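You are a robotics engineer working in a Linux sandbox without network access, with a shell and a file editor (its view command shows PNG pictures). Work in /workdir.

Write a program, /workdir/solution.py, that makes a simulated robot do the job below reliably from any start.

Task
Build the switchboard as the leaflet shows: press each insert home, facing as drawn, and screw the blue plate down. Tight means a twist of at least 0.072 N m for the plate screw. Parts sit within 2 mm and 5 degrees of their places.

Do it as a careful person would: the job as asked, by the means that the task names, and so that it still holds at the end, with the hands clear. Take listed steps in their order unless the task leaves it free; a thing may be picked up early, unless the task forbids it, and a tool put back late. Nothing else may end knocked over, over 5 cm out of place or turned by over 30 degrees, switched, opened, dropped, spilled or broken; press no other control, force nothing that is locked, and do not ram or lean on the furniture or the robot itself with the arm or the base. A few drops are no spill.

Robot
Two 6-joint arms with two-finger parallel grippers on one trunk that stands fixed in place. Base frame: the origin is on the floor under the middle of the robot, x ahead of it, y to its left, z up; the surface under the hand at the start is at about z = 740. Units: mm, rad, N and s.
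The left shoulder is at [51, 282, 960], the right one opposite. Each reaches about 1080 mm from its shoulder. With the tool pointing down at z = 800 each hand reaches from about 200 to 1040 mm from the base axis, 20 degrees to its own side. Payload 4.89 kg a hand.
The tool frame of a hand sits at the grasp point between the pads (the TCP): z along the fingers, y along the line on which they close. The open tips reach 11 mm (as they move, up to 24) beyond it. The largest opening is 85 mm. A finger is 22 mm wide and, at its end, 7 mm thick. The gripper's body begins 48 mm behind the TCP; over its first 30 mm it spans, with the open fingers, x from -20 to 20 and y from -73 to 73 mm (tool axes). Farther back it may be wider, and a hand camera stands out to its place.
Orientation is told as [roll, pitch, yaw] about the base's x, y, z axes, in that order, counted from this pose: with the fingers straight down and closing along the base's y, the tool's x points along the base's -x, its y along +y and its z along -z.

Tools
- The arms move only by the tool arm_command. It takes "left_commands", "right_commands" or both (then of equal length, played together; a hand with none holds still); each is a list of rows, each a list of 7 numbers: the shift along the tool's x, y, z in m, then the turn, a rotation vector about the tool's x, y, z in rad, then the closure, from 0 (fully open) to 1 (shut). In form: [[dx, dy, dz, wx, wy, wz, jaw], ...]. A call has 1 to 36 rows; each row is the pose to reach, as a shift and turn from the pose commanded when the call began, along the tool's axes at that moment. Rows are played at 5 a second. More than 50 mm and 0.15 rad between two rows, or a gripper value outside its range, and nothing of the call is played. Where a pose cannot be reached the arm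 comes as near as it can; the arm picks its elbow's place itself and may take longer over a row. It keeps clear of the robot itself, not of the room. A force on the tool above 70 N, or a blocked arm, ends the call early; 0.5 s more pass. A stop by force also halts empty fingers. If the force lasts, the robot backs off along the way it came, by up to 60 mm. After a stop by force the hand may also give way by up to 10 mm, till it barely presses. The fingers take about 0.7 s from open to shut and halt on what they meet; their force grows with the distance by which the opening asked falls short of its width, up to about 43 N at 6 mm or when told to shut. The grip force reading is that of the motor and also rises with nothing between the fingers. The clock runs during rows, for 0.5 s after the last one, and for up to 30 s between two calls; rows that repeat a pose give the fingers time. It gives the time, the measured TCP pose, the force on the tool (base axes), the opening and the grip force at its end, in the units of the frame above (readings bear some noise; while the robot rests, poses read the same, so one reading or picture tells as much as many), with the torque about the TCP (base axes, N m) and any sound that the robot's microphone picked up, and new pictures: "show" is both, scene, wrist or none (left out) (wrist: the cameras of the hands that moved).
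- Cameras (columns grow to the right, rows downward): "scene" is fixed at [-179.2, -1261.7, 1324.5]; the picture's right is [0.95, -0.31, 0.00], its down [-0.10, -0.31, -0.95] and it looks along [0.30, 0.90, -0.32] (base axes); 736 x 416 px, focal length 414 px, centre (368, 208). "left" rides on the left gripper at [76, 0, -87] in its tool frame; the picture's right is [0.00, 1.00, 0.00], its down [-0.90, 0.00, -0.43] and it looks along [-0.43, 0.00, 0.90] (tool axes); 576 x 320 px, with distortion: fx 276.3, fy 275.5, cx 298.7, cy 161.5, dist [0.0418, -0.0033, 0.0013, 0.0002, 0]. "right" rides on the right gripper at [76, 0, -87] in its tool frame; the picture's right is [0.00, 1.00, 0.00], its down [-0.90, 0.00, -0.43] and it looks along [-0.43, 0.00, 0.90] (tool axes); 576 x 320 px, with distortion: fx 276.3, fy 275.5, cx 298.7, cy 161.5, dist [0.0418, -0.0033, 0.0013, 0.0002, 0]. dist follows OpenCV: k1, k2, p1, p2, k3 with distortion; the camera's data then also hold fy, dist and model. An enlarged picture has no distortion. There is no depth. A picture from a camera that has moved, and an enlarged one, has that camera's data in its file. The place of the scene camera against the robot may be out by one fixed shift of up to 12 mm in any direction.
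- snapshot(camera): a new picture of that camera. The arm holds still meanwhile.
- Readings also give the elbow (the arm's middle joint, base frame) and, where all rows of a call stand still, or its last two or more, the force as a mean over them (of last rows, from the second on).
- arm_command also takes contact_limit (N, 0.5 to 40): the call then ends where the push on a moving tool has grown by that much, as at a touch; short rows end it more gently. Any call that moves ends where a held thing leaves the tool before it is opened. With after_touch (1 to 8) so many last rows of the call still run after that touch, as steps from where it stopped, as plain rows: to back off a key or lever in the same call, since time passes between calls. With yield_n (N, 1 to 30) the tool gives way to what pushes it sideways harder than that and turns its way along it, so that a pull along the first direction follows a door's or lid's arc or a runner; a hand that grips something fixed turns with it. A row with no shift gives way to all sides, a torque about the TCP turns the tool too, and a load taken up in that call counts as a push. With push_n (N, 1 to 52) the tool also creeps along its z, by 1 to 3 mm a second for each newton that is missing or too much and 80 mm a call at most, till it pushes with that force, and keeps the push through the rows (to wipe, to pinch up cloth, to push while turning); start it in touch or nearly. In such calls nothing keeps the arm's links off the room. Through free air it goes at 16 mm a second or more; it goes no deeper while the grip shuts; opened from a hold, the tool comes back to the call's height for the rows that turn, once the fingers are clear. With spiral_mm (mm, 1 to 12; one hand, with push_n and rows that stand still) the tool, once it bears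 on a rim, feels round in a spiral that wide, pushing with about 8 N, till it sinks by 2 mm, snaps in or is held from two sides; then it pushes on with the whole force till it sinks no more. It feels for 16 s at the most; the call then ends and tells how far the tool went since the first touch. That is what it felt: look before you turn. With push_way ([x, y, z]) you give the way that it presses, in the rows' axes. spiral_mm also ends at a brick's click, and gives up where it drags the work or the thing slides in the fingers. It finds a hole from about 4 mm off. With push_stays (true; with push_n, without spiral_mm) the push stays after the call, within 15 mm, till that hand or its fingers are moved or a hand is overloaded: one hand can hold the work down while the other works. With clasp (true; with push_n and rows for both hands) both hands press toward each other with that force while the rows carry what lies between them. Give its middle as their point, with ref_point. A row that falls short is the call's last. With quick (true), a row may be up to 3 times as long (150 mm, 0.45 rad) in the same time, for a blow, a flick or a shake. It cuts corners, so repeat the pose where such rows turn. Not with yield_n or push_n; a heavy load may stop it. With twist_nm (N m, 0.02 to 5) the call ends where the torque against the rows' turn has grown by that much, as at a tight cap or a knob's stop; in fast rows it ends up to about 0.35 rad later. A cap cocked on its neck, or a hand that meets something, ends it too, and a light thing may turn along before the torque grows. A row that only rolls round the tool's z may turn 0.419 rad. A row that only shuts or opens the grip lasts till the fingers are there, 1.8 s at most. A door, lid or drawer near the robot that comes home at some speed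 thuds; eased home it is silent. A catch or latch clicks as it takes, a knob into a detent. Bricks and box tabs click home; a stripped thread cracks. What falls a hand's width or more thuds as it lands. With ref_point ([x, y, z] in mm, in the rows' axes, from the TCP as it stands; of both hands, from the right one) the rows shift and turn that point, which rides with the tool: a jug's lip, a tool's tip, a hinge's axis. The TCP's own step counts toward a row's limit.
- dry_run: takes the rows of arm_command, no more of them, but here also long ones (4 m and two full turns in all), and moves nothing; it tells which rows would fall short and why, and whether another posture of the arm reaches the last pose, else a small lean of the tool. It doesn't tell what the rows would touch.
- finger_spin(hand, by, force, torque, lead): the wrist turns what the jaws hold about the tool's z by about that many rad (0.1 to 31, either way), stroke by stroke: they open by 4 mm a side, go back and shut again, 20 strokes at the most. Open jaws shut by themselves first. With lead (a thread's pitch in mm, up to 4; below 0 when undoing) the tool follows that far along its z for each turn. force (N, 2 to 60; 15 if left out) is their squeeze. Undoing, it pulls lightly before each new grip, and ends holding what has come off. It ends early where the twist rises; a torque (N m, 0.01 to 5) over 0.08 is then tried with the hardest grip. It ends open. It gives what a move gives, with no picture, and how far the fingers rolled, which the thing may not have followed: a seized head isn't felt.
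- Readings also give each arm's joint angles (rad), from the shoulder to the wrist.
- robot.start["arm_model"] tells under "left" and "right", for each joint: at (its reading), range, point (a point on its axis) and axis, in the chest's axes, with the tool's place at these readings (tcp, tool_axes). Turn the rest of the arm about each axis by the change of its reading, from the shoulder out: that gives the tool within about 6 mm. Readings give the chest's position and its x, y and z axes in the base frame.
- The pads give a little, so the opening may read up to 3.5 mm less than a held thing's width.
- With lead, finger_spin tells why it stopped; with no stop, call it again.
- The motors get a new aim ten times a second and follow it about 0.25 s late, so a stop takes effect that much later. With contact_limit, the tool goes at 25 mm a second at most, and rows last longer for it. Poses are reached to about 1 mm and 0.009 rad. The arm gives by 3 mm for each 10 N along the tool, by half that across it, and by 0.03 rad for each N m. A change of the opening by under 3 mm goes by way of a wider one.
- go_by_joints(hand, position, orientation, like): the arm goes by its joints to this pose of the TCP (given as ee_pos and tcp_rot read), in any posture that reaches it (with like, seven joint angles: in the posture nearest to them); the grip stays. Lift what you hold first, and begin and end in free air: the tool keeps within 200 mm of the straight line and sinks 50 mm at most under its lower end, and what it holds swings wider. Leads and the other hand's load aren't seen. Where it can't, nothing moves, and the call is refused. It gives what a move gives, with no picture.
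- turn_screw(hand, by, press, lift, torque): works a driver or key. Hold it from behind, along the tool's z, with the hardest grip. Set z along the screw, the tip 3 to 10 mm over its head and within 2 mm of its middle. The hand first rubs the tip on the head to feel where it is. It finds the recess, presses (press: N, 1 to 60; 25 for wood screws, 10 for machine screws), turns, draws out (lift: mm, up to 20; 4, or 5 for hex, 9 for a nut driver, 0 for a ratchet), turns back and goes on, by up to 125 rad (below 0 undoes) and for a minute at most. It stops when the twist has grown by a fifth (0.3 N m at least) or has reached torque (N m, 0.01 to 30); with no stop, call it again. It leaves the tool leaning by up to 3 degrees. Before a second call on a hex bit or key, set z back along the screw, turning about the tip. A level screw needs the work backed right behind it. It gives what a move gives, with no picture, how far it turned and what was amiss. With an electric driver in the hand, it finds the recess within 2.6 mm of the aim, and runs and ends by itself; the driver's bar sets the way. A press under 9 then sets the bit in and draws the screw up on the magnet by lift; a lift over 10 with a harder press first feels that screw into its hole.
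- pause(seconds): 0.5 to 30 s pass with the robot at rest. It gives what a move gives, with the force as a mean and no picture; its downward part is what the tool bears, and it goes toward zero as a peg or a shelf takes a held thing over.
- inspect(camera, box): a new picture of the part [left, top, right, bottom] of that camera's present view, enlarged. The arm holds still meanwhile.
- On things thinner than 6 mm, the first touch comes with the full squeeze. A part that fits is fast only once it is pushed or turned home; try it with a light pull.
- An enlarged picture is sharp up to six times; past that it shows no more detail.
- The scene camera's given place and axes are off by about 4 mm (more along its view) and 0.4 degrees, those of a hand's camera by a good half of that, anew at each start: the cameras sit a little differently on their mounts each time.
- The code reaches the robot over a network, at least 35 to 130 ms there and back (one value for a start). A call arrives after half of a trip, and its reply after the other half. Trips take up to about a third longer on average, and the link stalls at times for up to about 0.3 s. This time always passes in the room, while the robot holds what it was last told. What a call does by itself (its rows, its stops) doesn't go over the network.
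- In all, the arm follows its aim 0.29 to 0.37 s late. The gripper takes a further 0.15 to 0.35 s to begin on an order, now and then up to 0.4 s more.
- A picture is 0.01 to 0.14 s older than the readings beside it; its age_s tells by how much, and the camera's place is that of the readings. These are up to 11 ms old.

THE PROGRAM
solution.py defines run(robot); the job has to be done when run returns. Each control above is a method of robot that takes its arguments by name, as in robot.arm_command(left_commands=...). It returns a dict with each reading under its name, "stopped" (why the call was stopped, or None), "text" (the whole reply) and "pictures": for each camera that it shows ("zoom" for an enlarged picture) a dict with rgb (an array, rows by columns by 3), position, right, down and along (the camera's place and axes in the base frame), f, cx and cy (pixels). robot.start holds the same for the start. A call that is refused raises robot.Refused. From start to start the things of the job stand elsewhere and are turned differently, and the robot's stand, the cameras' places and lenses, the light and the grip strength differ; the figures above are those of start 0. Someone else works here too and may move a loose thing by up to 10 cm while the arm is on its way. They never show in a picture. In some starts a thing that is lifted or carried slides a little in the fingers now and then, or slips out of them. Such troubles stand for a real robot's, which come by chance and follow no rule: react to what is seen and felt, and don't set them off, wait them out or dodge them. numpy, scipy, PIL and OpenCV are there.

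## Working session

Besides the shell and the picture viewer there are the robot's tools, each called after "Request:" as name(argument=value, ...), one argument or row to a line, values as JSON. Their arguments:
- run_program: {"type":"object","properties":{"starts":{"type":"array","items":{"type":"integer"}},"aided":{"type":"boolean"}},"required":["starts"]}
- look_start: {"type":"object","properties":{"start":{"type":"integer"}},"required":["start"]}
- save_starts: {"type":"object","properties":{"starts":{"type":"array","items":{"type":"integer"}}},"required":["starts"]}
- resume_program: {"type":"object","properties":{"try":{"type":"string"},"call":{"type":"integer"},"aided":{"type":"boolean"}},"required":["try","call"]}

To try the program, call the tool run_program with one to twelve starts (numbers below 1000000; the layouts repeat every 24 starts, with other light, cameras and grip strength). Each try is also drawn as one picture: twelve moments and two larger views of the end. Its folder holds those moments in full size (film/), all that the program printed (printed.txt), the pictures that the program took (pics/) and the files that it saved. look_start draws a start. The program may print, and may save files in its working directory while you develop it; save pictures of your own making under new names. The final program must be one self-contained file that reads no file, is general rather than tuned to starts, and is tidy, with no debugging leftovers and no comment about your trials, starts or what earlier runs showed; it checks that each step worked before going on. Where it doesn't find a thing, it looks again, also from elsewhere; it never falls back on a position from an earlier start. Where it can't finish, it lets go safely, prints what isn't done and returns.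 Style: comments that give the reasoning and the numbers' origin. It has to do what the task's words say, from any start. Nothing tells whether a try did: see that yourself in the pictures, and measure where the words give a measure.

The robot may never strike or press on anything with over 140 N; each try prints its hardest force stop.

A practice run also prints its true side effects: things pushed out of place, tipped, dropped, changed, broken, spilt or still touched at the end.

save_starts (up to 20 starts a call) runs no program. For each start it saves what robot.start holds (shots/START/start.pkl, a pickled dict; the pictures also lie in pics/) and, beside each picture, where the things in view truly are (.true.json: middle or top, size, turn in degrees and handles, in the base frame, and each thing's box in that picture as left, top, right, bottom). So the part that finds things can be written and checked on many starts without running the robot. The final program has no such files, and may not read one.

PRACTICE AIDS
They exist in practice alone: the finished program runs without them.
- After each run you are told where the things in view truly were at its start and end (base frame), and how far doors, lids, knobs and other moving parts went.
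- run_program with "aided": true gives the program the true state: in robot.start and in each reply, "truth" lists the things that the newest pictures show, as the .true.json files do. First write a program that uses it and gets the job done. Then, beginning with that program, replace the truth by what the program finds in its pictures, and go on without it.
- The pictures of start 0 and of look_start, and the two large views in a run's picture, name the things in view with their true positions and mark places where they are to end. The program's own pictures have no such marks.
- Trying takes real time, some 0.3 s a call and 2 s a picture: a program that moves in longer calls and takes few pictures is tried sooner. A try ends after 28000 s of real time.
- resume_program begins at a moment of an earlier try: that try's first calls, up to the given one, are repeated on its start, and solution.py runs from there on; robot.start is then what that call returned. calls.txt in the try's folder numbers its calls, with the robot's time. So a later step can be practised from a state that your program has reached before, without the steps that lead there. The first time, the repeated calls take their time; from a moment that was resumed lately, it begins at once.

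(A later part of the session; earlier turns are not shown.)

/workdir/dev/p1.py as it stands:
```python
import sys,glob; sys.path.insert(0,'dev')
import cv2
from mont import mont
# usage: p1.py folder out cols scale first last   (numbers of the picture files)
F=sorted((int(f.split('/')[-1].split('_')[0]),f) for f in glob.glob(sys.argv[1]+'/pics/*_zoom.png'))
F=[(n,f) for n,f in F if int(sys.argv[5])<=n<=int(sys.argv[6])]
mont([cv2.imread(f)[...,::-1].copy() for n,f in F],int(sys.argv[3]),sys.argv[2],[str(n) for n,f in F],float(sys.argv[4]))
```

View /tmp/end0.png

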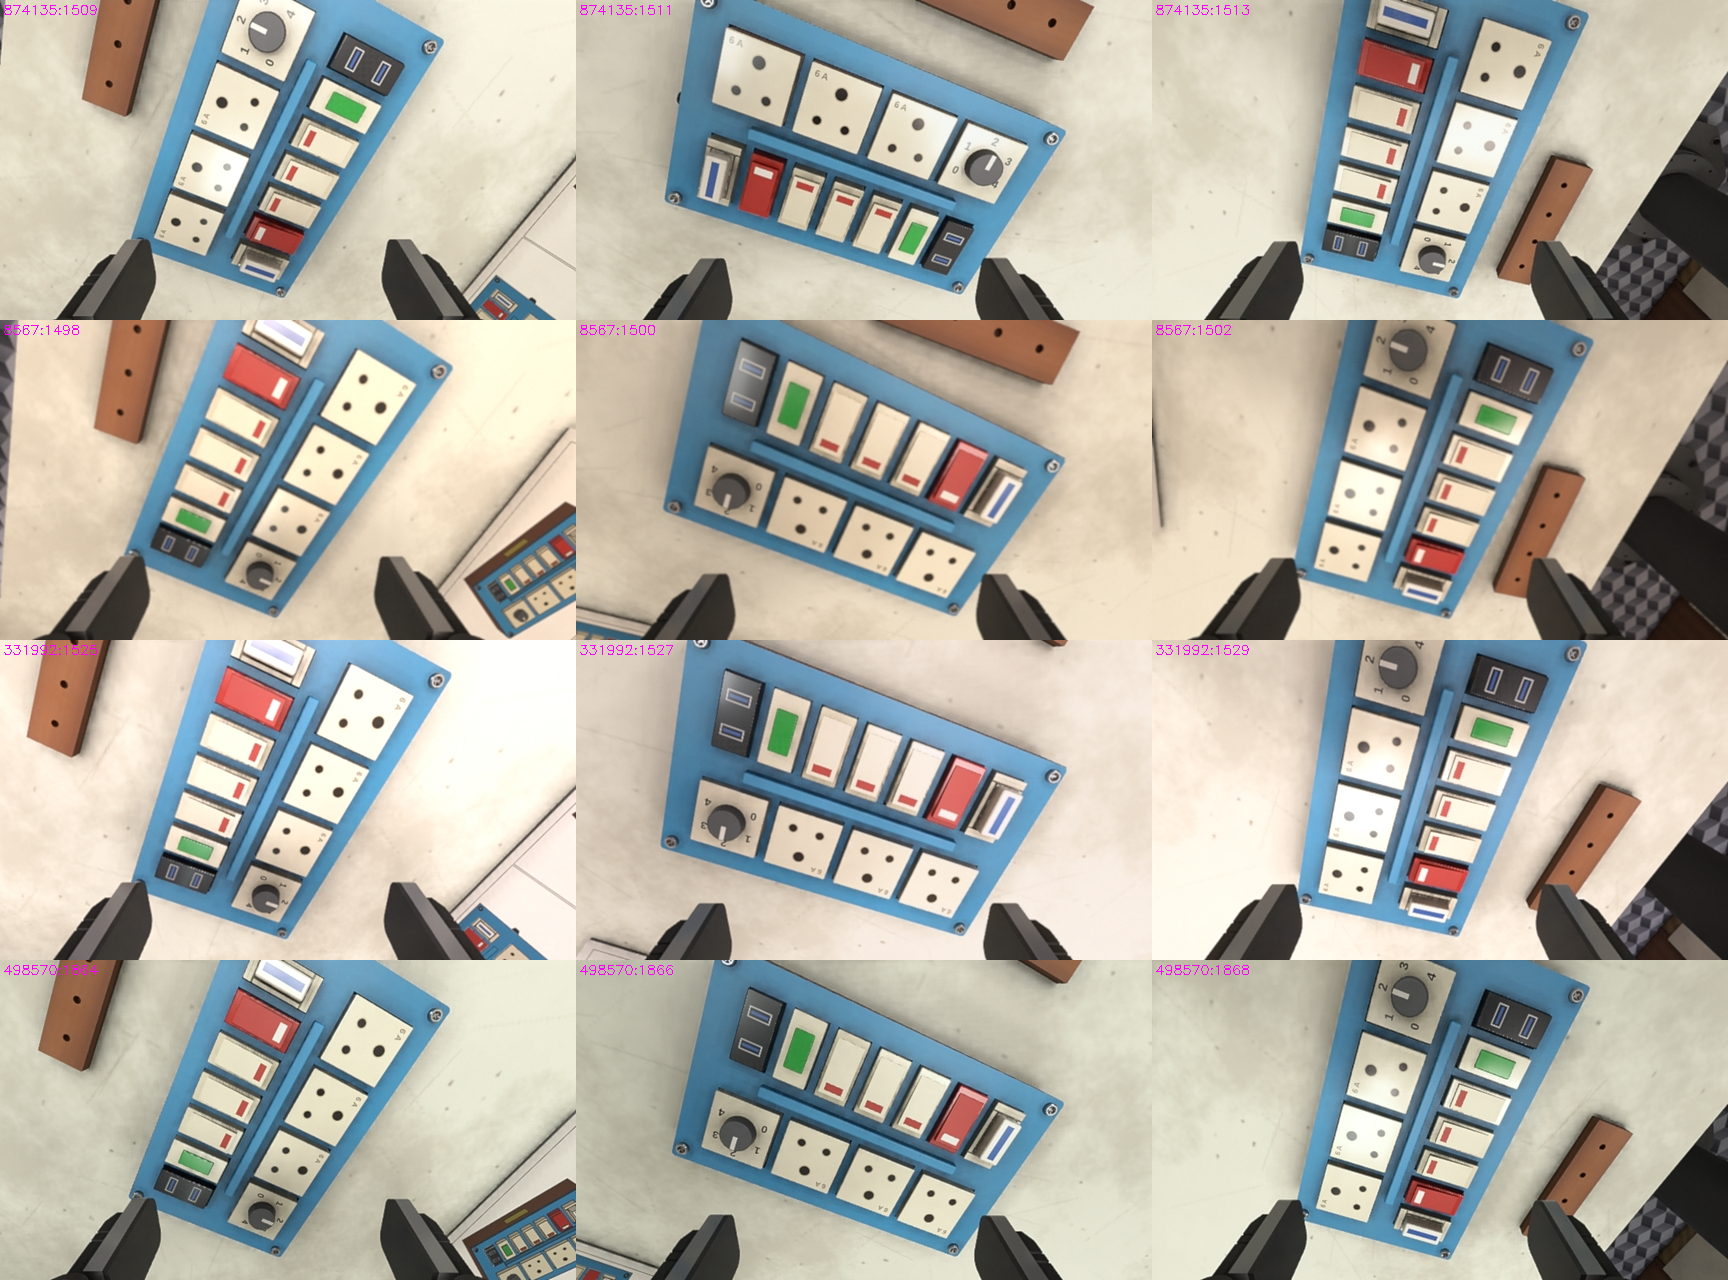

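View /tmp/end1.png

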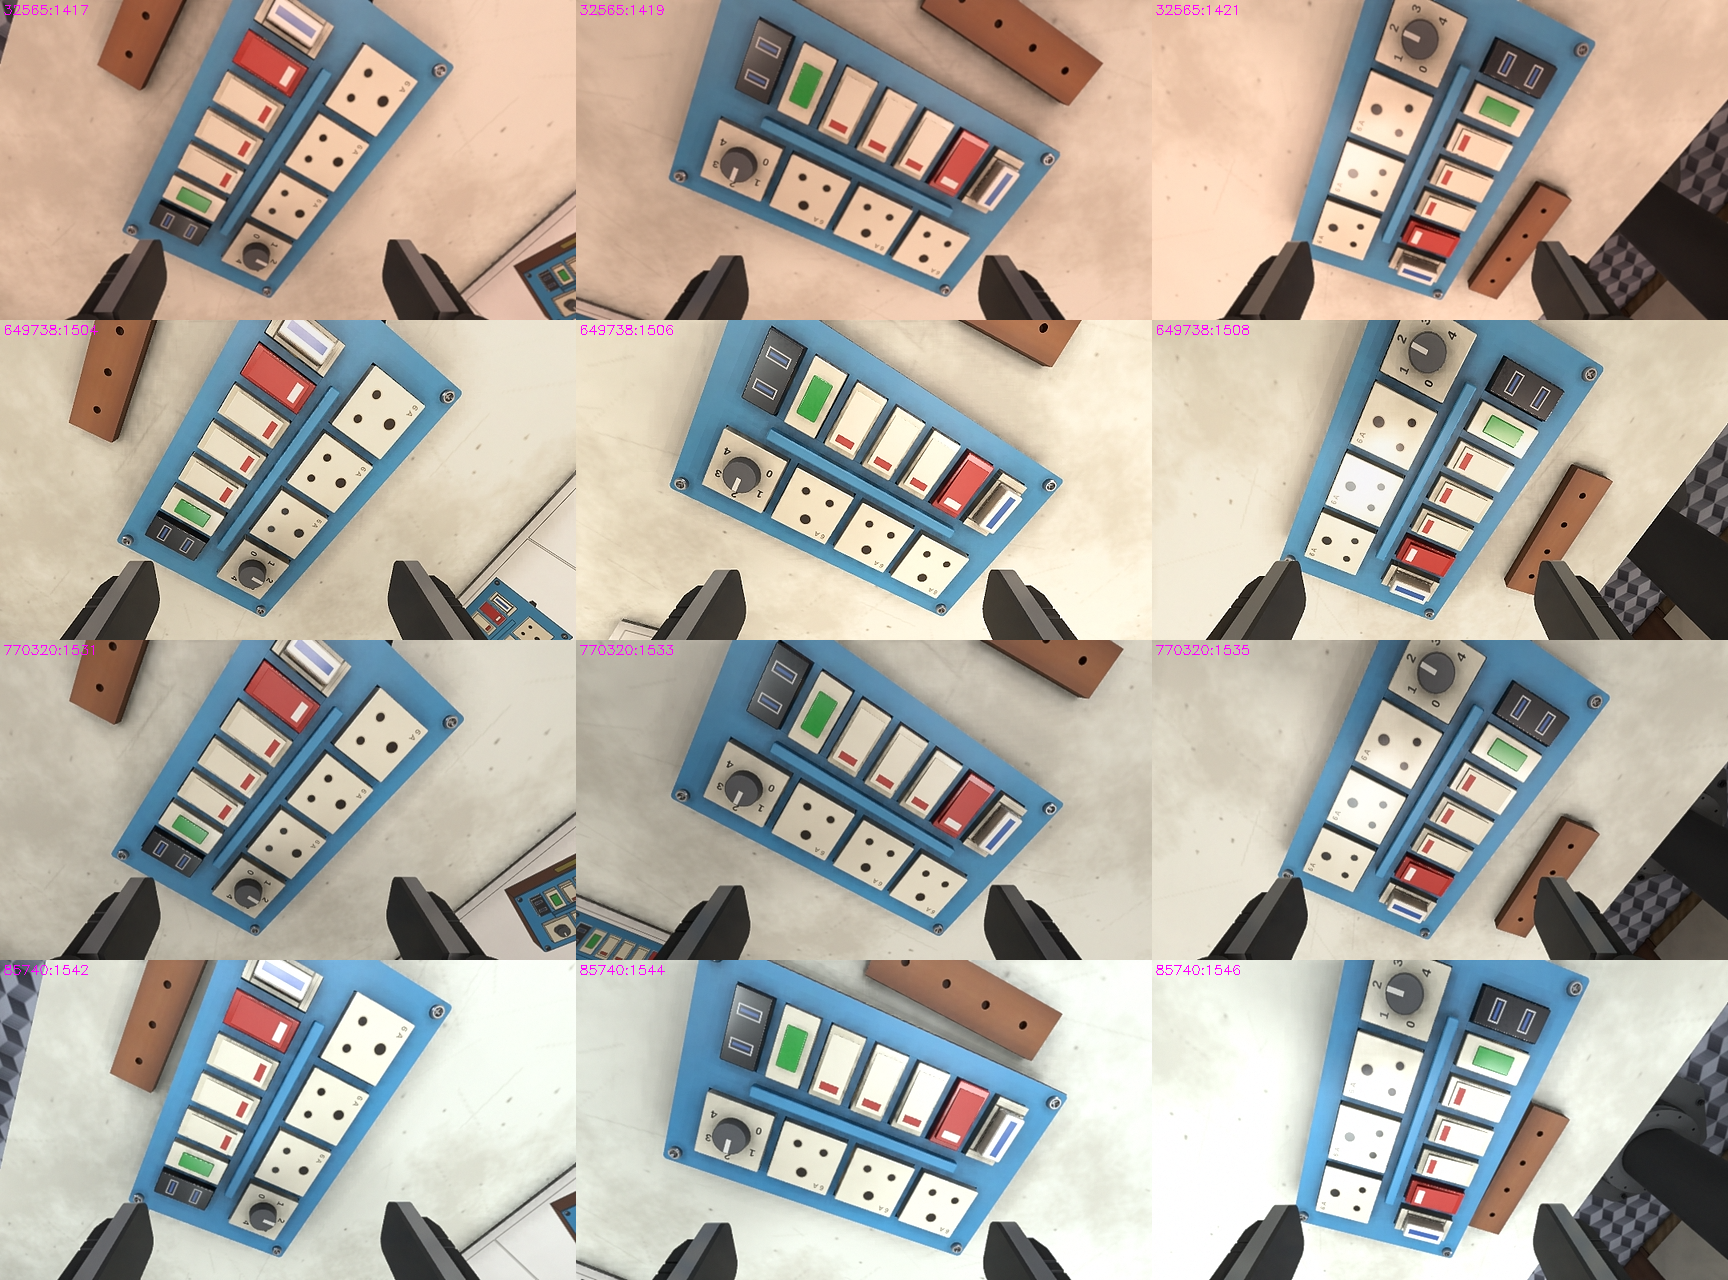

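View /tmp/end2.png

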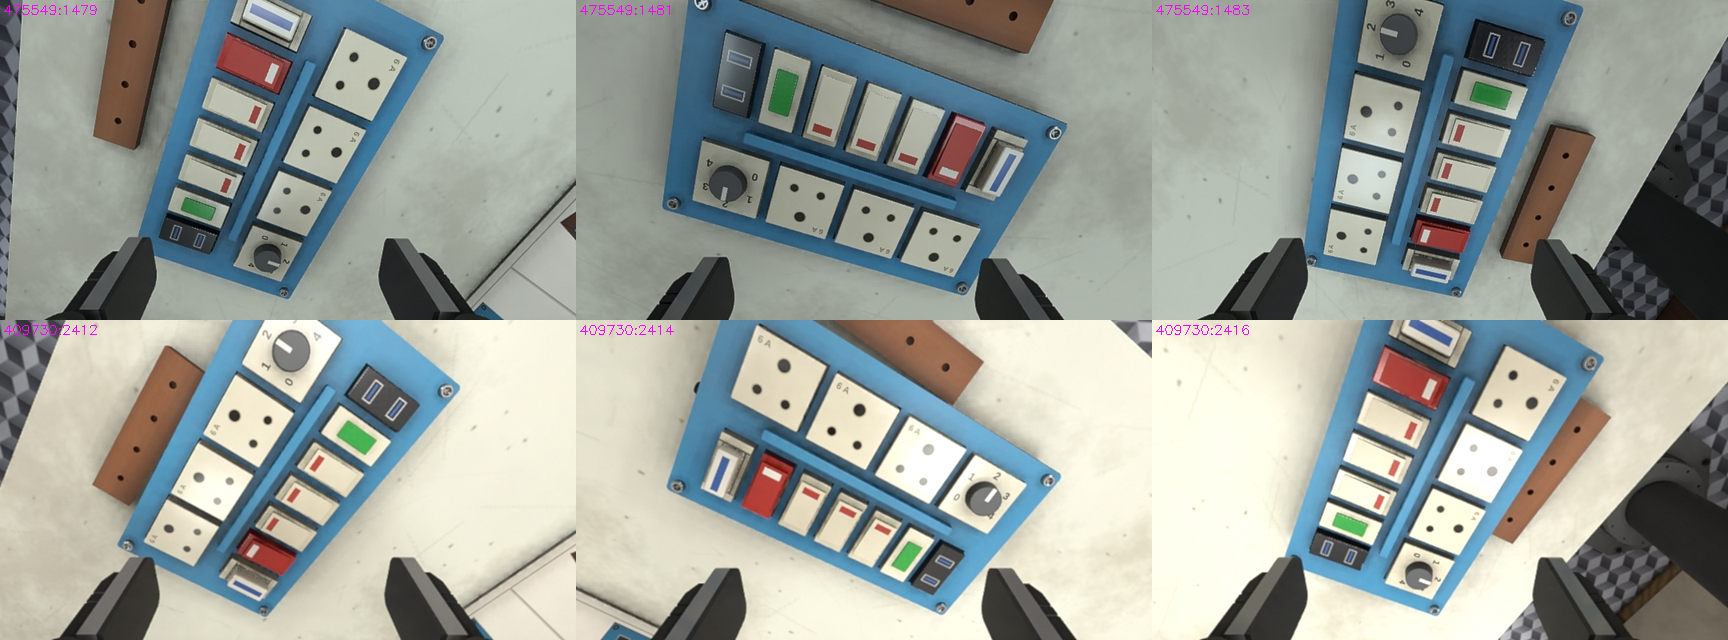

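```bash
cd /workdir && python dev/p1.py runs/047_start498570 /tmp/c.png 7 0.42 112 290 && python - <<'E'
import glob,json
F=sorted((int(f.split('/')[-1].split('_')[0]),f) for f in glob.glob('runs/047_start498570/pics/*_zoom.json'))
print(' '.join(f"{n}:{[round(v) for v in json.load(open(f))['position']]}" for n,f in F if 112<=n<=290))
E
grep -n "def creep" -A14 src/40_arm.py; grep -n "def rise" -A14 src/40_arm.py; sed -n 1,30p solution.py
```

```text
112:[677, 251, 917] 114:[631, 130, 917] 116:[744, 84, 917] 120:[719, 250, 929] 122:[691, 162, 929] 125:[787, 276, 918] 128:[670, 306, 918] 130:[633, 183, 917] 132:[751, 144, 917] 136:[668, 14, 929] 138:[614, -60, 929] 140:[731, 28, 949] 144:[732, 28, 873] 147:[732, 28, 873] 151:[820, 79, 938] 152:[820, 79, 938] 155:[821, 78, 905] 163:[871, 138, 924] 169:[881, 129, 850] 172:[881, 129, 851] 175:[806, 201, 906] 185:[900, 277, 947] 189:[900, 276, 872] 191:[900, 276, 872] 194:[824, 29, 937] 195:[824, 29, 937] 199:[823, 27, 910] 211:[901, -166, 896] 216:[913, -143, 828] 218:[913, -143, 828] 222:[792, -279, 884] 225:[807, -333, 883] 228:[808, -333, 882] 231:[808, -333, 881] 239:[903, -180, 1030] 241:[806, -309, 1028] 243:[960, -358, 1029] 247:[855, -238, 934] 249:[871, -330, 935] 251:[871, -211, 947] 260:[872, -211, 872] 263:[872, -210, 872] 267:[823, -24, 936] 268:[823, -24, 936] 271:[827, -26, 905] 285:[751, 77, 932]
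175:    def creep(self, goal):
176-        """A slow move near things, which ends at a touch."""
177-        self.move(goal, stride=5.0, contact_limit=8.0)
178-
179-    def rise(self, height):
180-        self.move(self.drawn_in(shift(z=height) @ self.pose), stride=15.0)
181-
182-    def servo(self, goal, within, swing, tries=6):
183-        """A move misses by up to 1 mm, at the TCP or at the foot of the load.  Short ones take
184-        that out; they overshoot, hence 0.7."""
185-        foot = self.held[:3, 3] if self.load else np.zeros(3)
186-        for _ in range(tries):
187-            way, spin = carry(goal - self.pose, foot), rotation_of(goal @ inverse(self.pose))
188-            if norm(way[:2]) < within and abs(way[2]) < 0.7 and abs(spin[2]) < swing:
189-                break
179:    def rise(self, height):
180-        self.move(self.drawn_in(shift(z=height) @ self.pose), stride=15.0)
181-
182-    def servo(self, goal, within, swing, tries=6):
183-        """A move misses by up to 1 mm, at the TCP or at the foot of the load.  Short ones take
184-        that out; they overshoot, hence 0.7."""
185-        foot = self.held[:3, 3] if self.load else np.zeros(3)
186-        for _ in range(tries):
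187-            way, spin = carry(goal - self.pose, foot), rotation_of(goal @ inverse(self.pose))
188-            if norm(way[:2]) < within and abs(way[2]) < 0.7 and abs(spin[2]) < swing:
189-                break
190-            change = np.append(0.7 * way, np.clip(spin * [0.3, 0.3, 0.7], -0.08, 0.08))
191-            self.play([nudged(self.pose, change, np.eye(3), carry(self.pose, foot))] * 2)
192-
193-    def press(self, force, poses, **options):
"""Builds the switchboard of the leaflet: twelve inserts, the blue plate and its four screws.

Units are mm, rad, N and s.  A pose is a 4 x 4 matrix.  A thing's own frame has its origin in
the middle of its underside, z up, and y toward the side that the leaflet draws at the top.
"""
import collections
import functools
import itertools
import math

import cv2
import numpy as np
from scipy.ndimage import gaussian_filter1d
from scipy.optimize import least_squares
from scipy.spatial.transform import Rotation

TABLE = 740.0                                   # height of the bench, as the task gives it
UP = np.array([0.0, 0.0, 1.0])


# ------------------------------------------------------------------------------------ poses

def shift(x=0.0, y=0.0, z=0.0):
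    pose = np.eye(4)
    pose[:3, 3] = x, y, z
    return pose


def turn(x=0.0, y=0.0, z=0.0):
    """The turn by a rotation vector."""
```

View /tmp/c.png

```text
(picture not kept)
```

```bash
cd /workdir && for d in runs/047_*; do cmp solution.py $d/solution.py || echo DIFFERS $d; done; python -m py_compile solution.py && echo compiles; grep -c "screwdriver:" runs/047_*/printed.txt; grep -H -E "slipped out|not between" runs/047_*/printed.txt
```

```text
compiles
runs/047_start32565/printed.txt:0
runs/047_start331992/printed.txt:0
runs/047_start409730/printed.txt:9
runs/047_start475549/printed.txt:0
runs/047_start498570/printed.txt:4
runs/047_start649738/printed.txt:1
runs/047_start770320/printed.txt:1
runs/047_start8567/printed.txt:0
runs/047_start85740/printed.txt:0
runs/047_start874135/printed.txt:0
runs/047_start498570/printed.txt:The fuse base: it slipped out of the fingers; trying again.
runs/047_start498570/printed.txt:The screwdriver: it slipped out of the fingers; trying again.
runs/047_start498570/printed.txt:The screwdriver: it slipped out of the fingers; trying again.
runs/047_start649738/printed.txt:The plate: it is not between the fingers; trying again.
runs/047_start8567/printed.txt:The fuse bridge: it is not between the fingers; trying again.
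```

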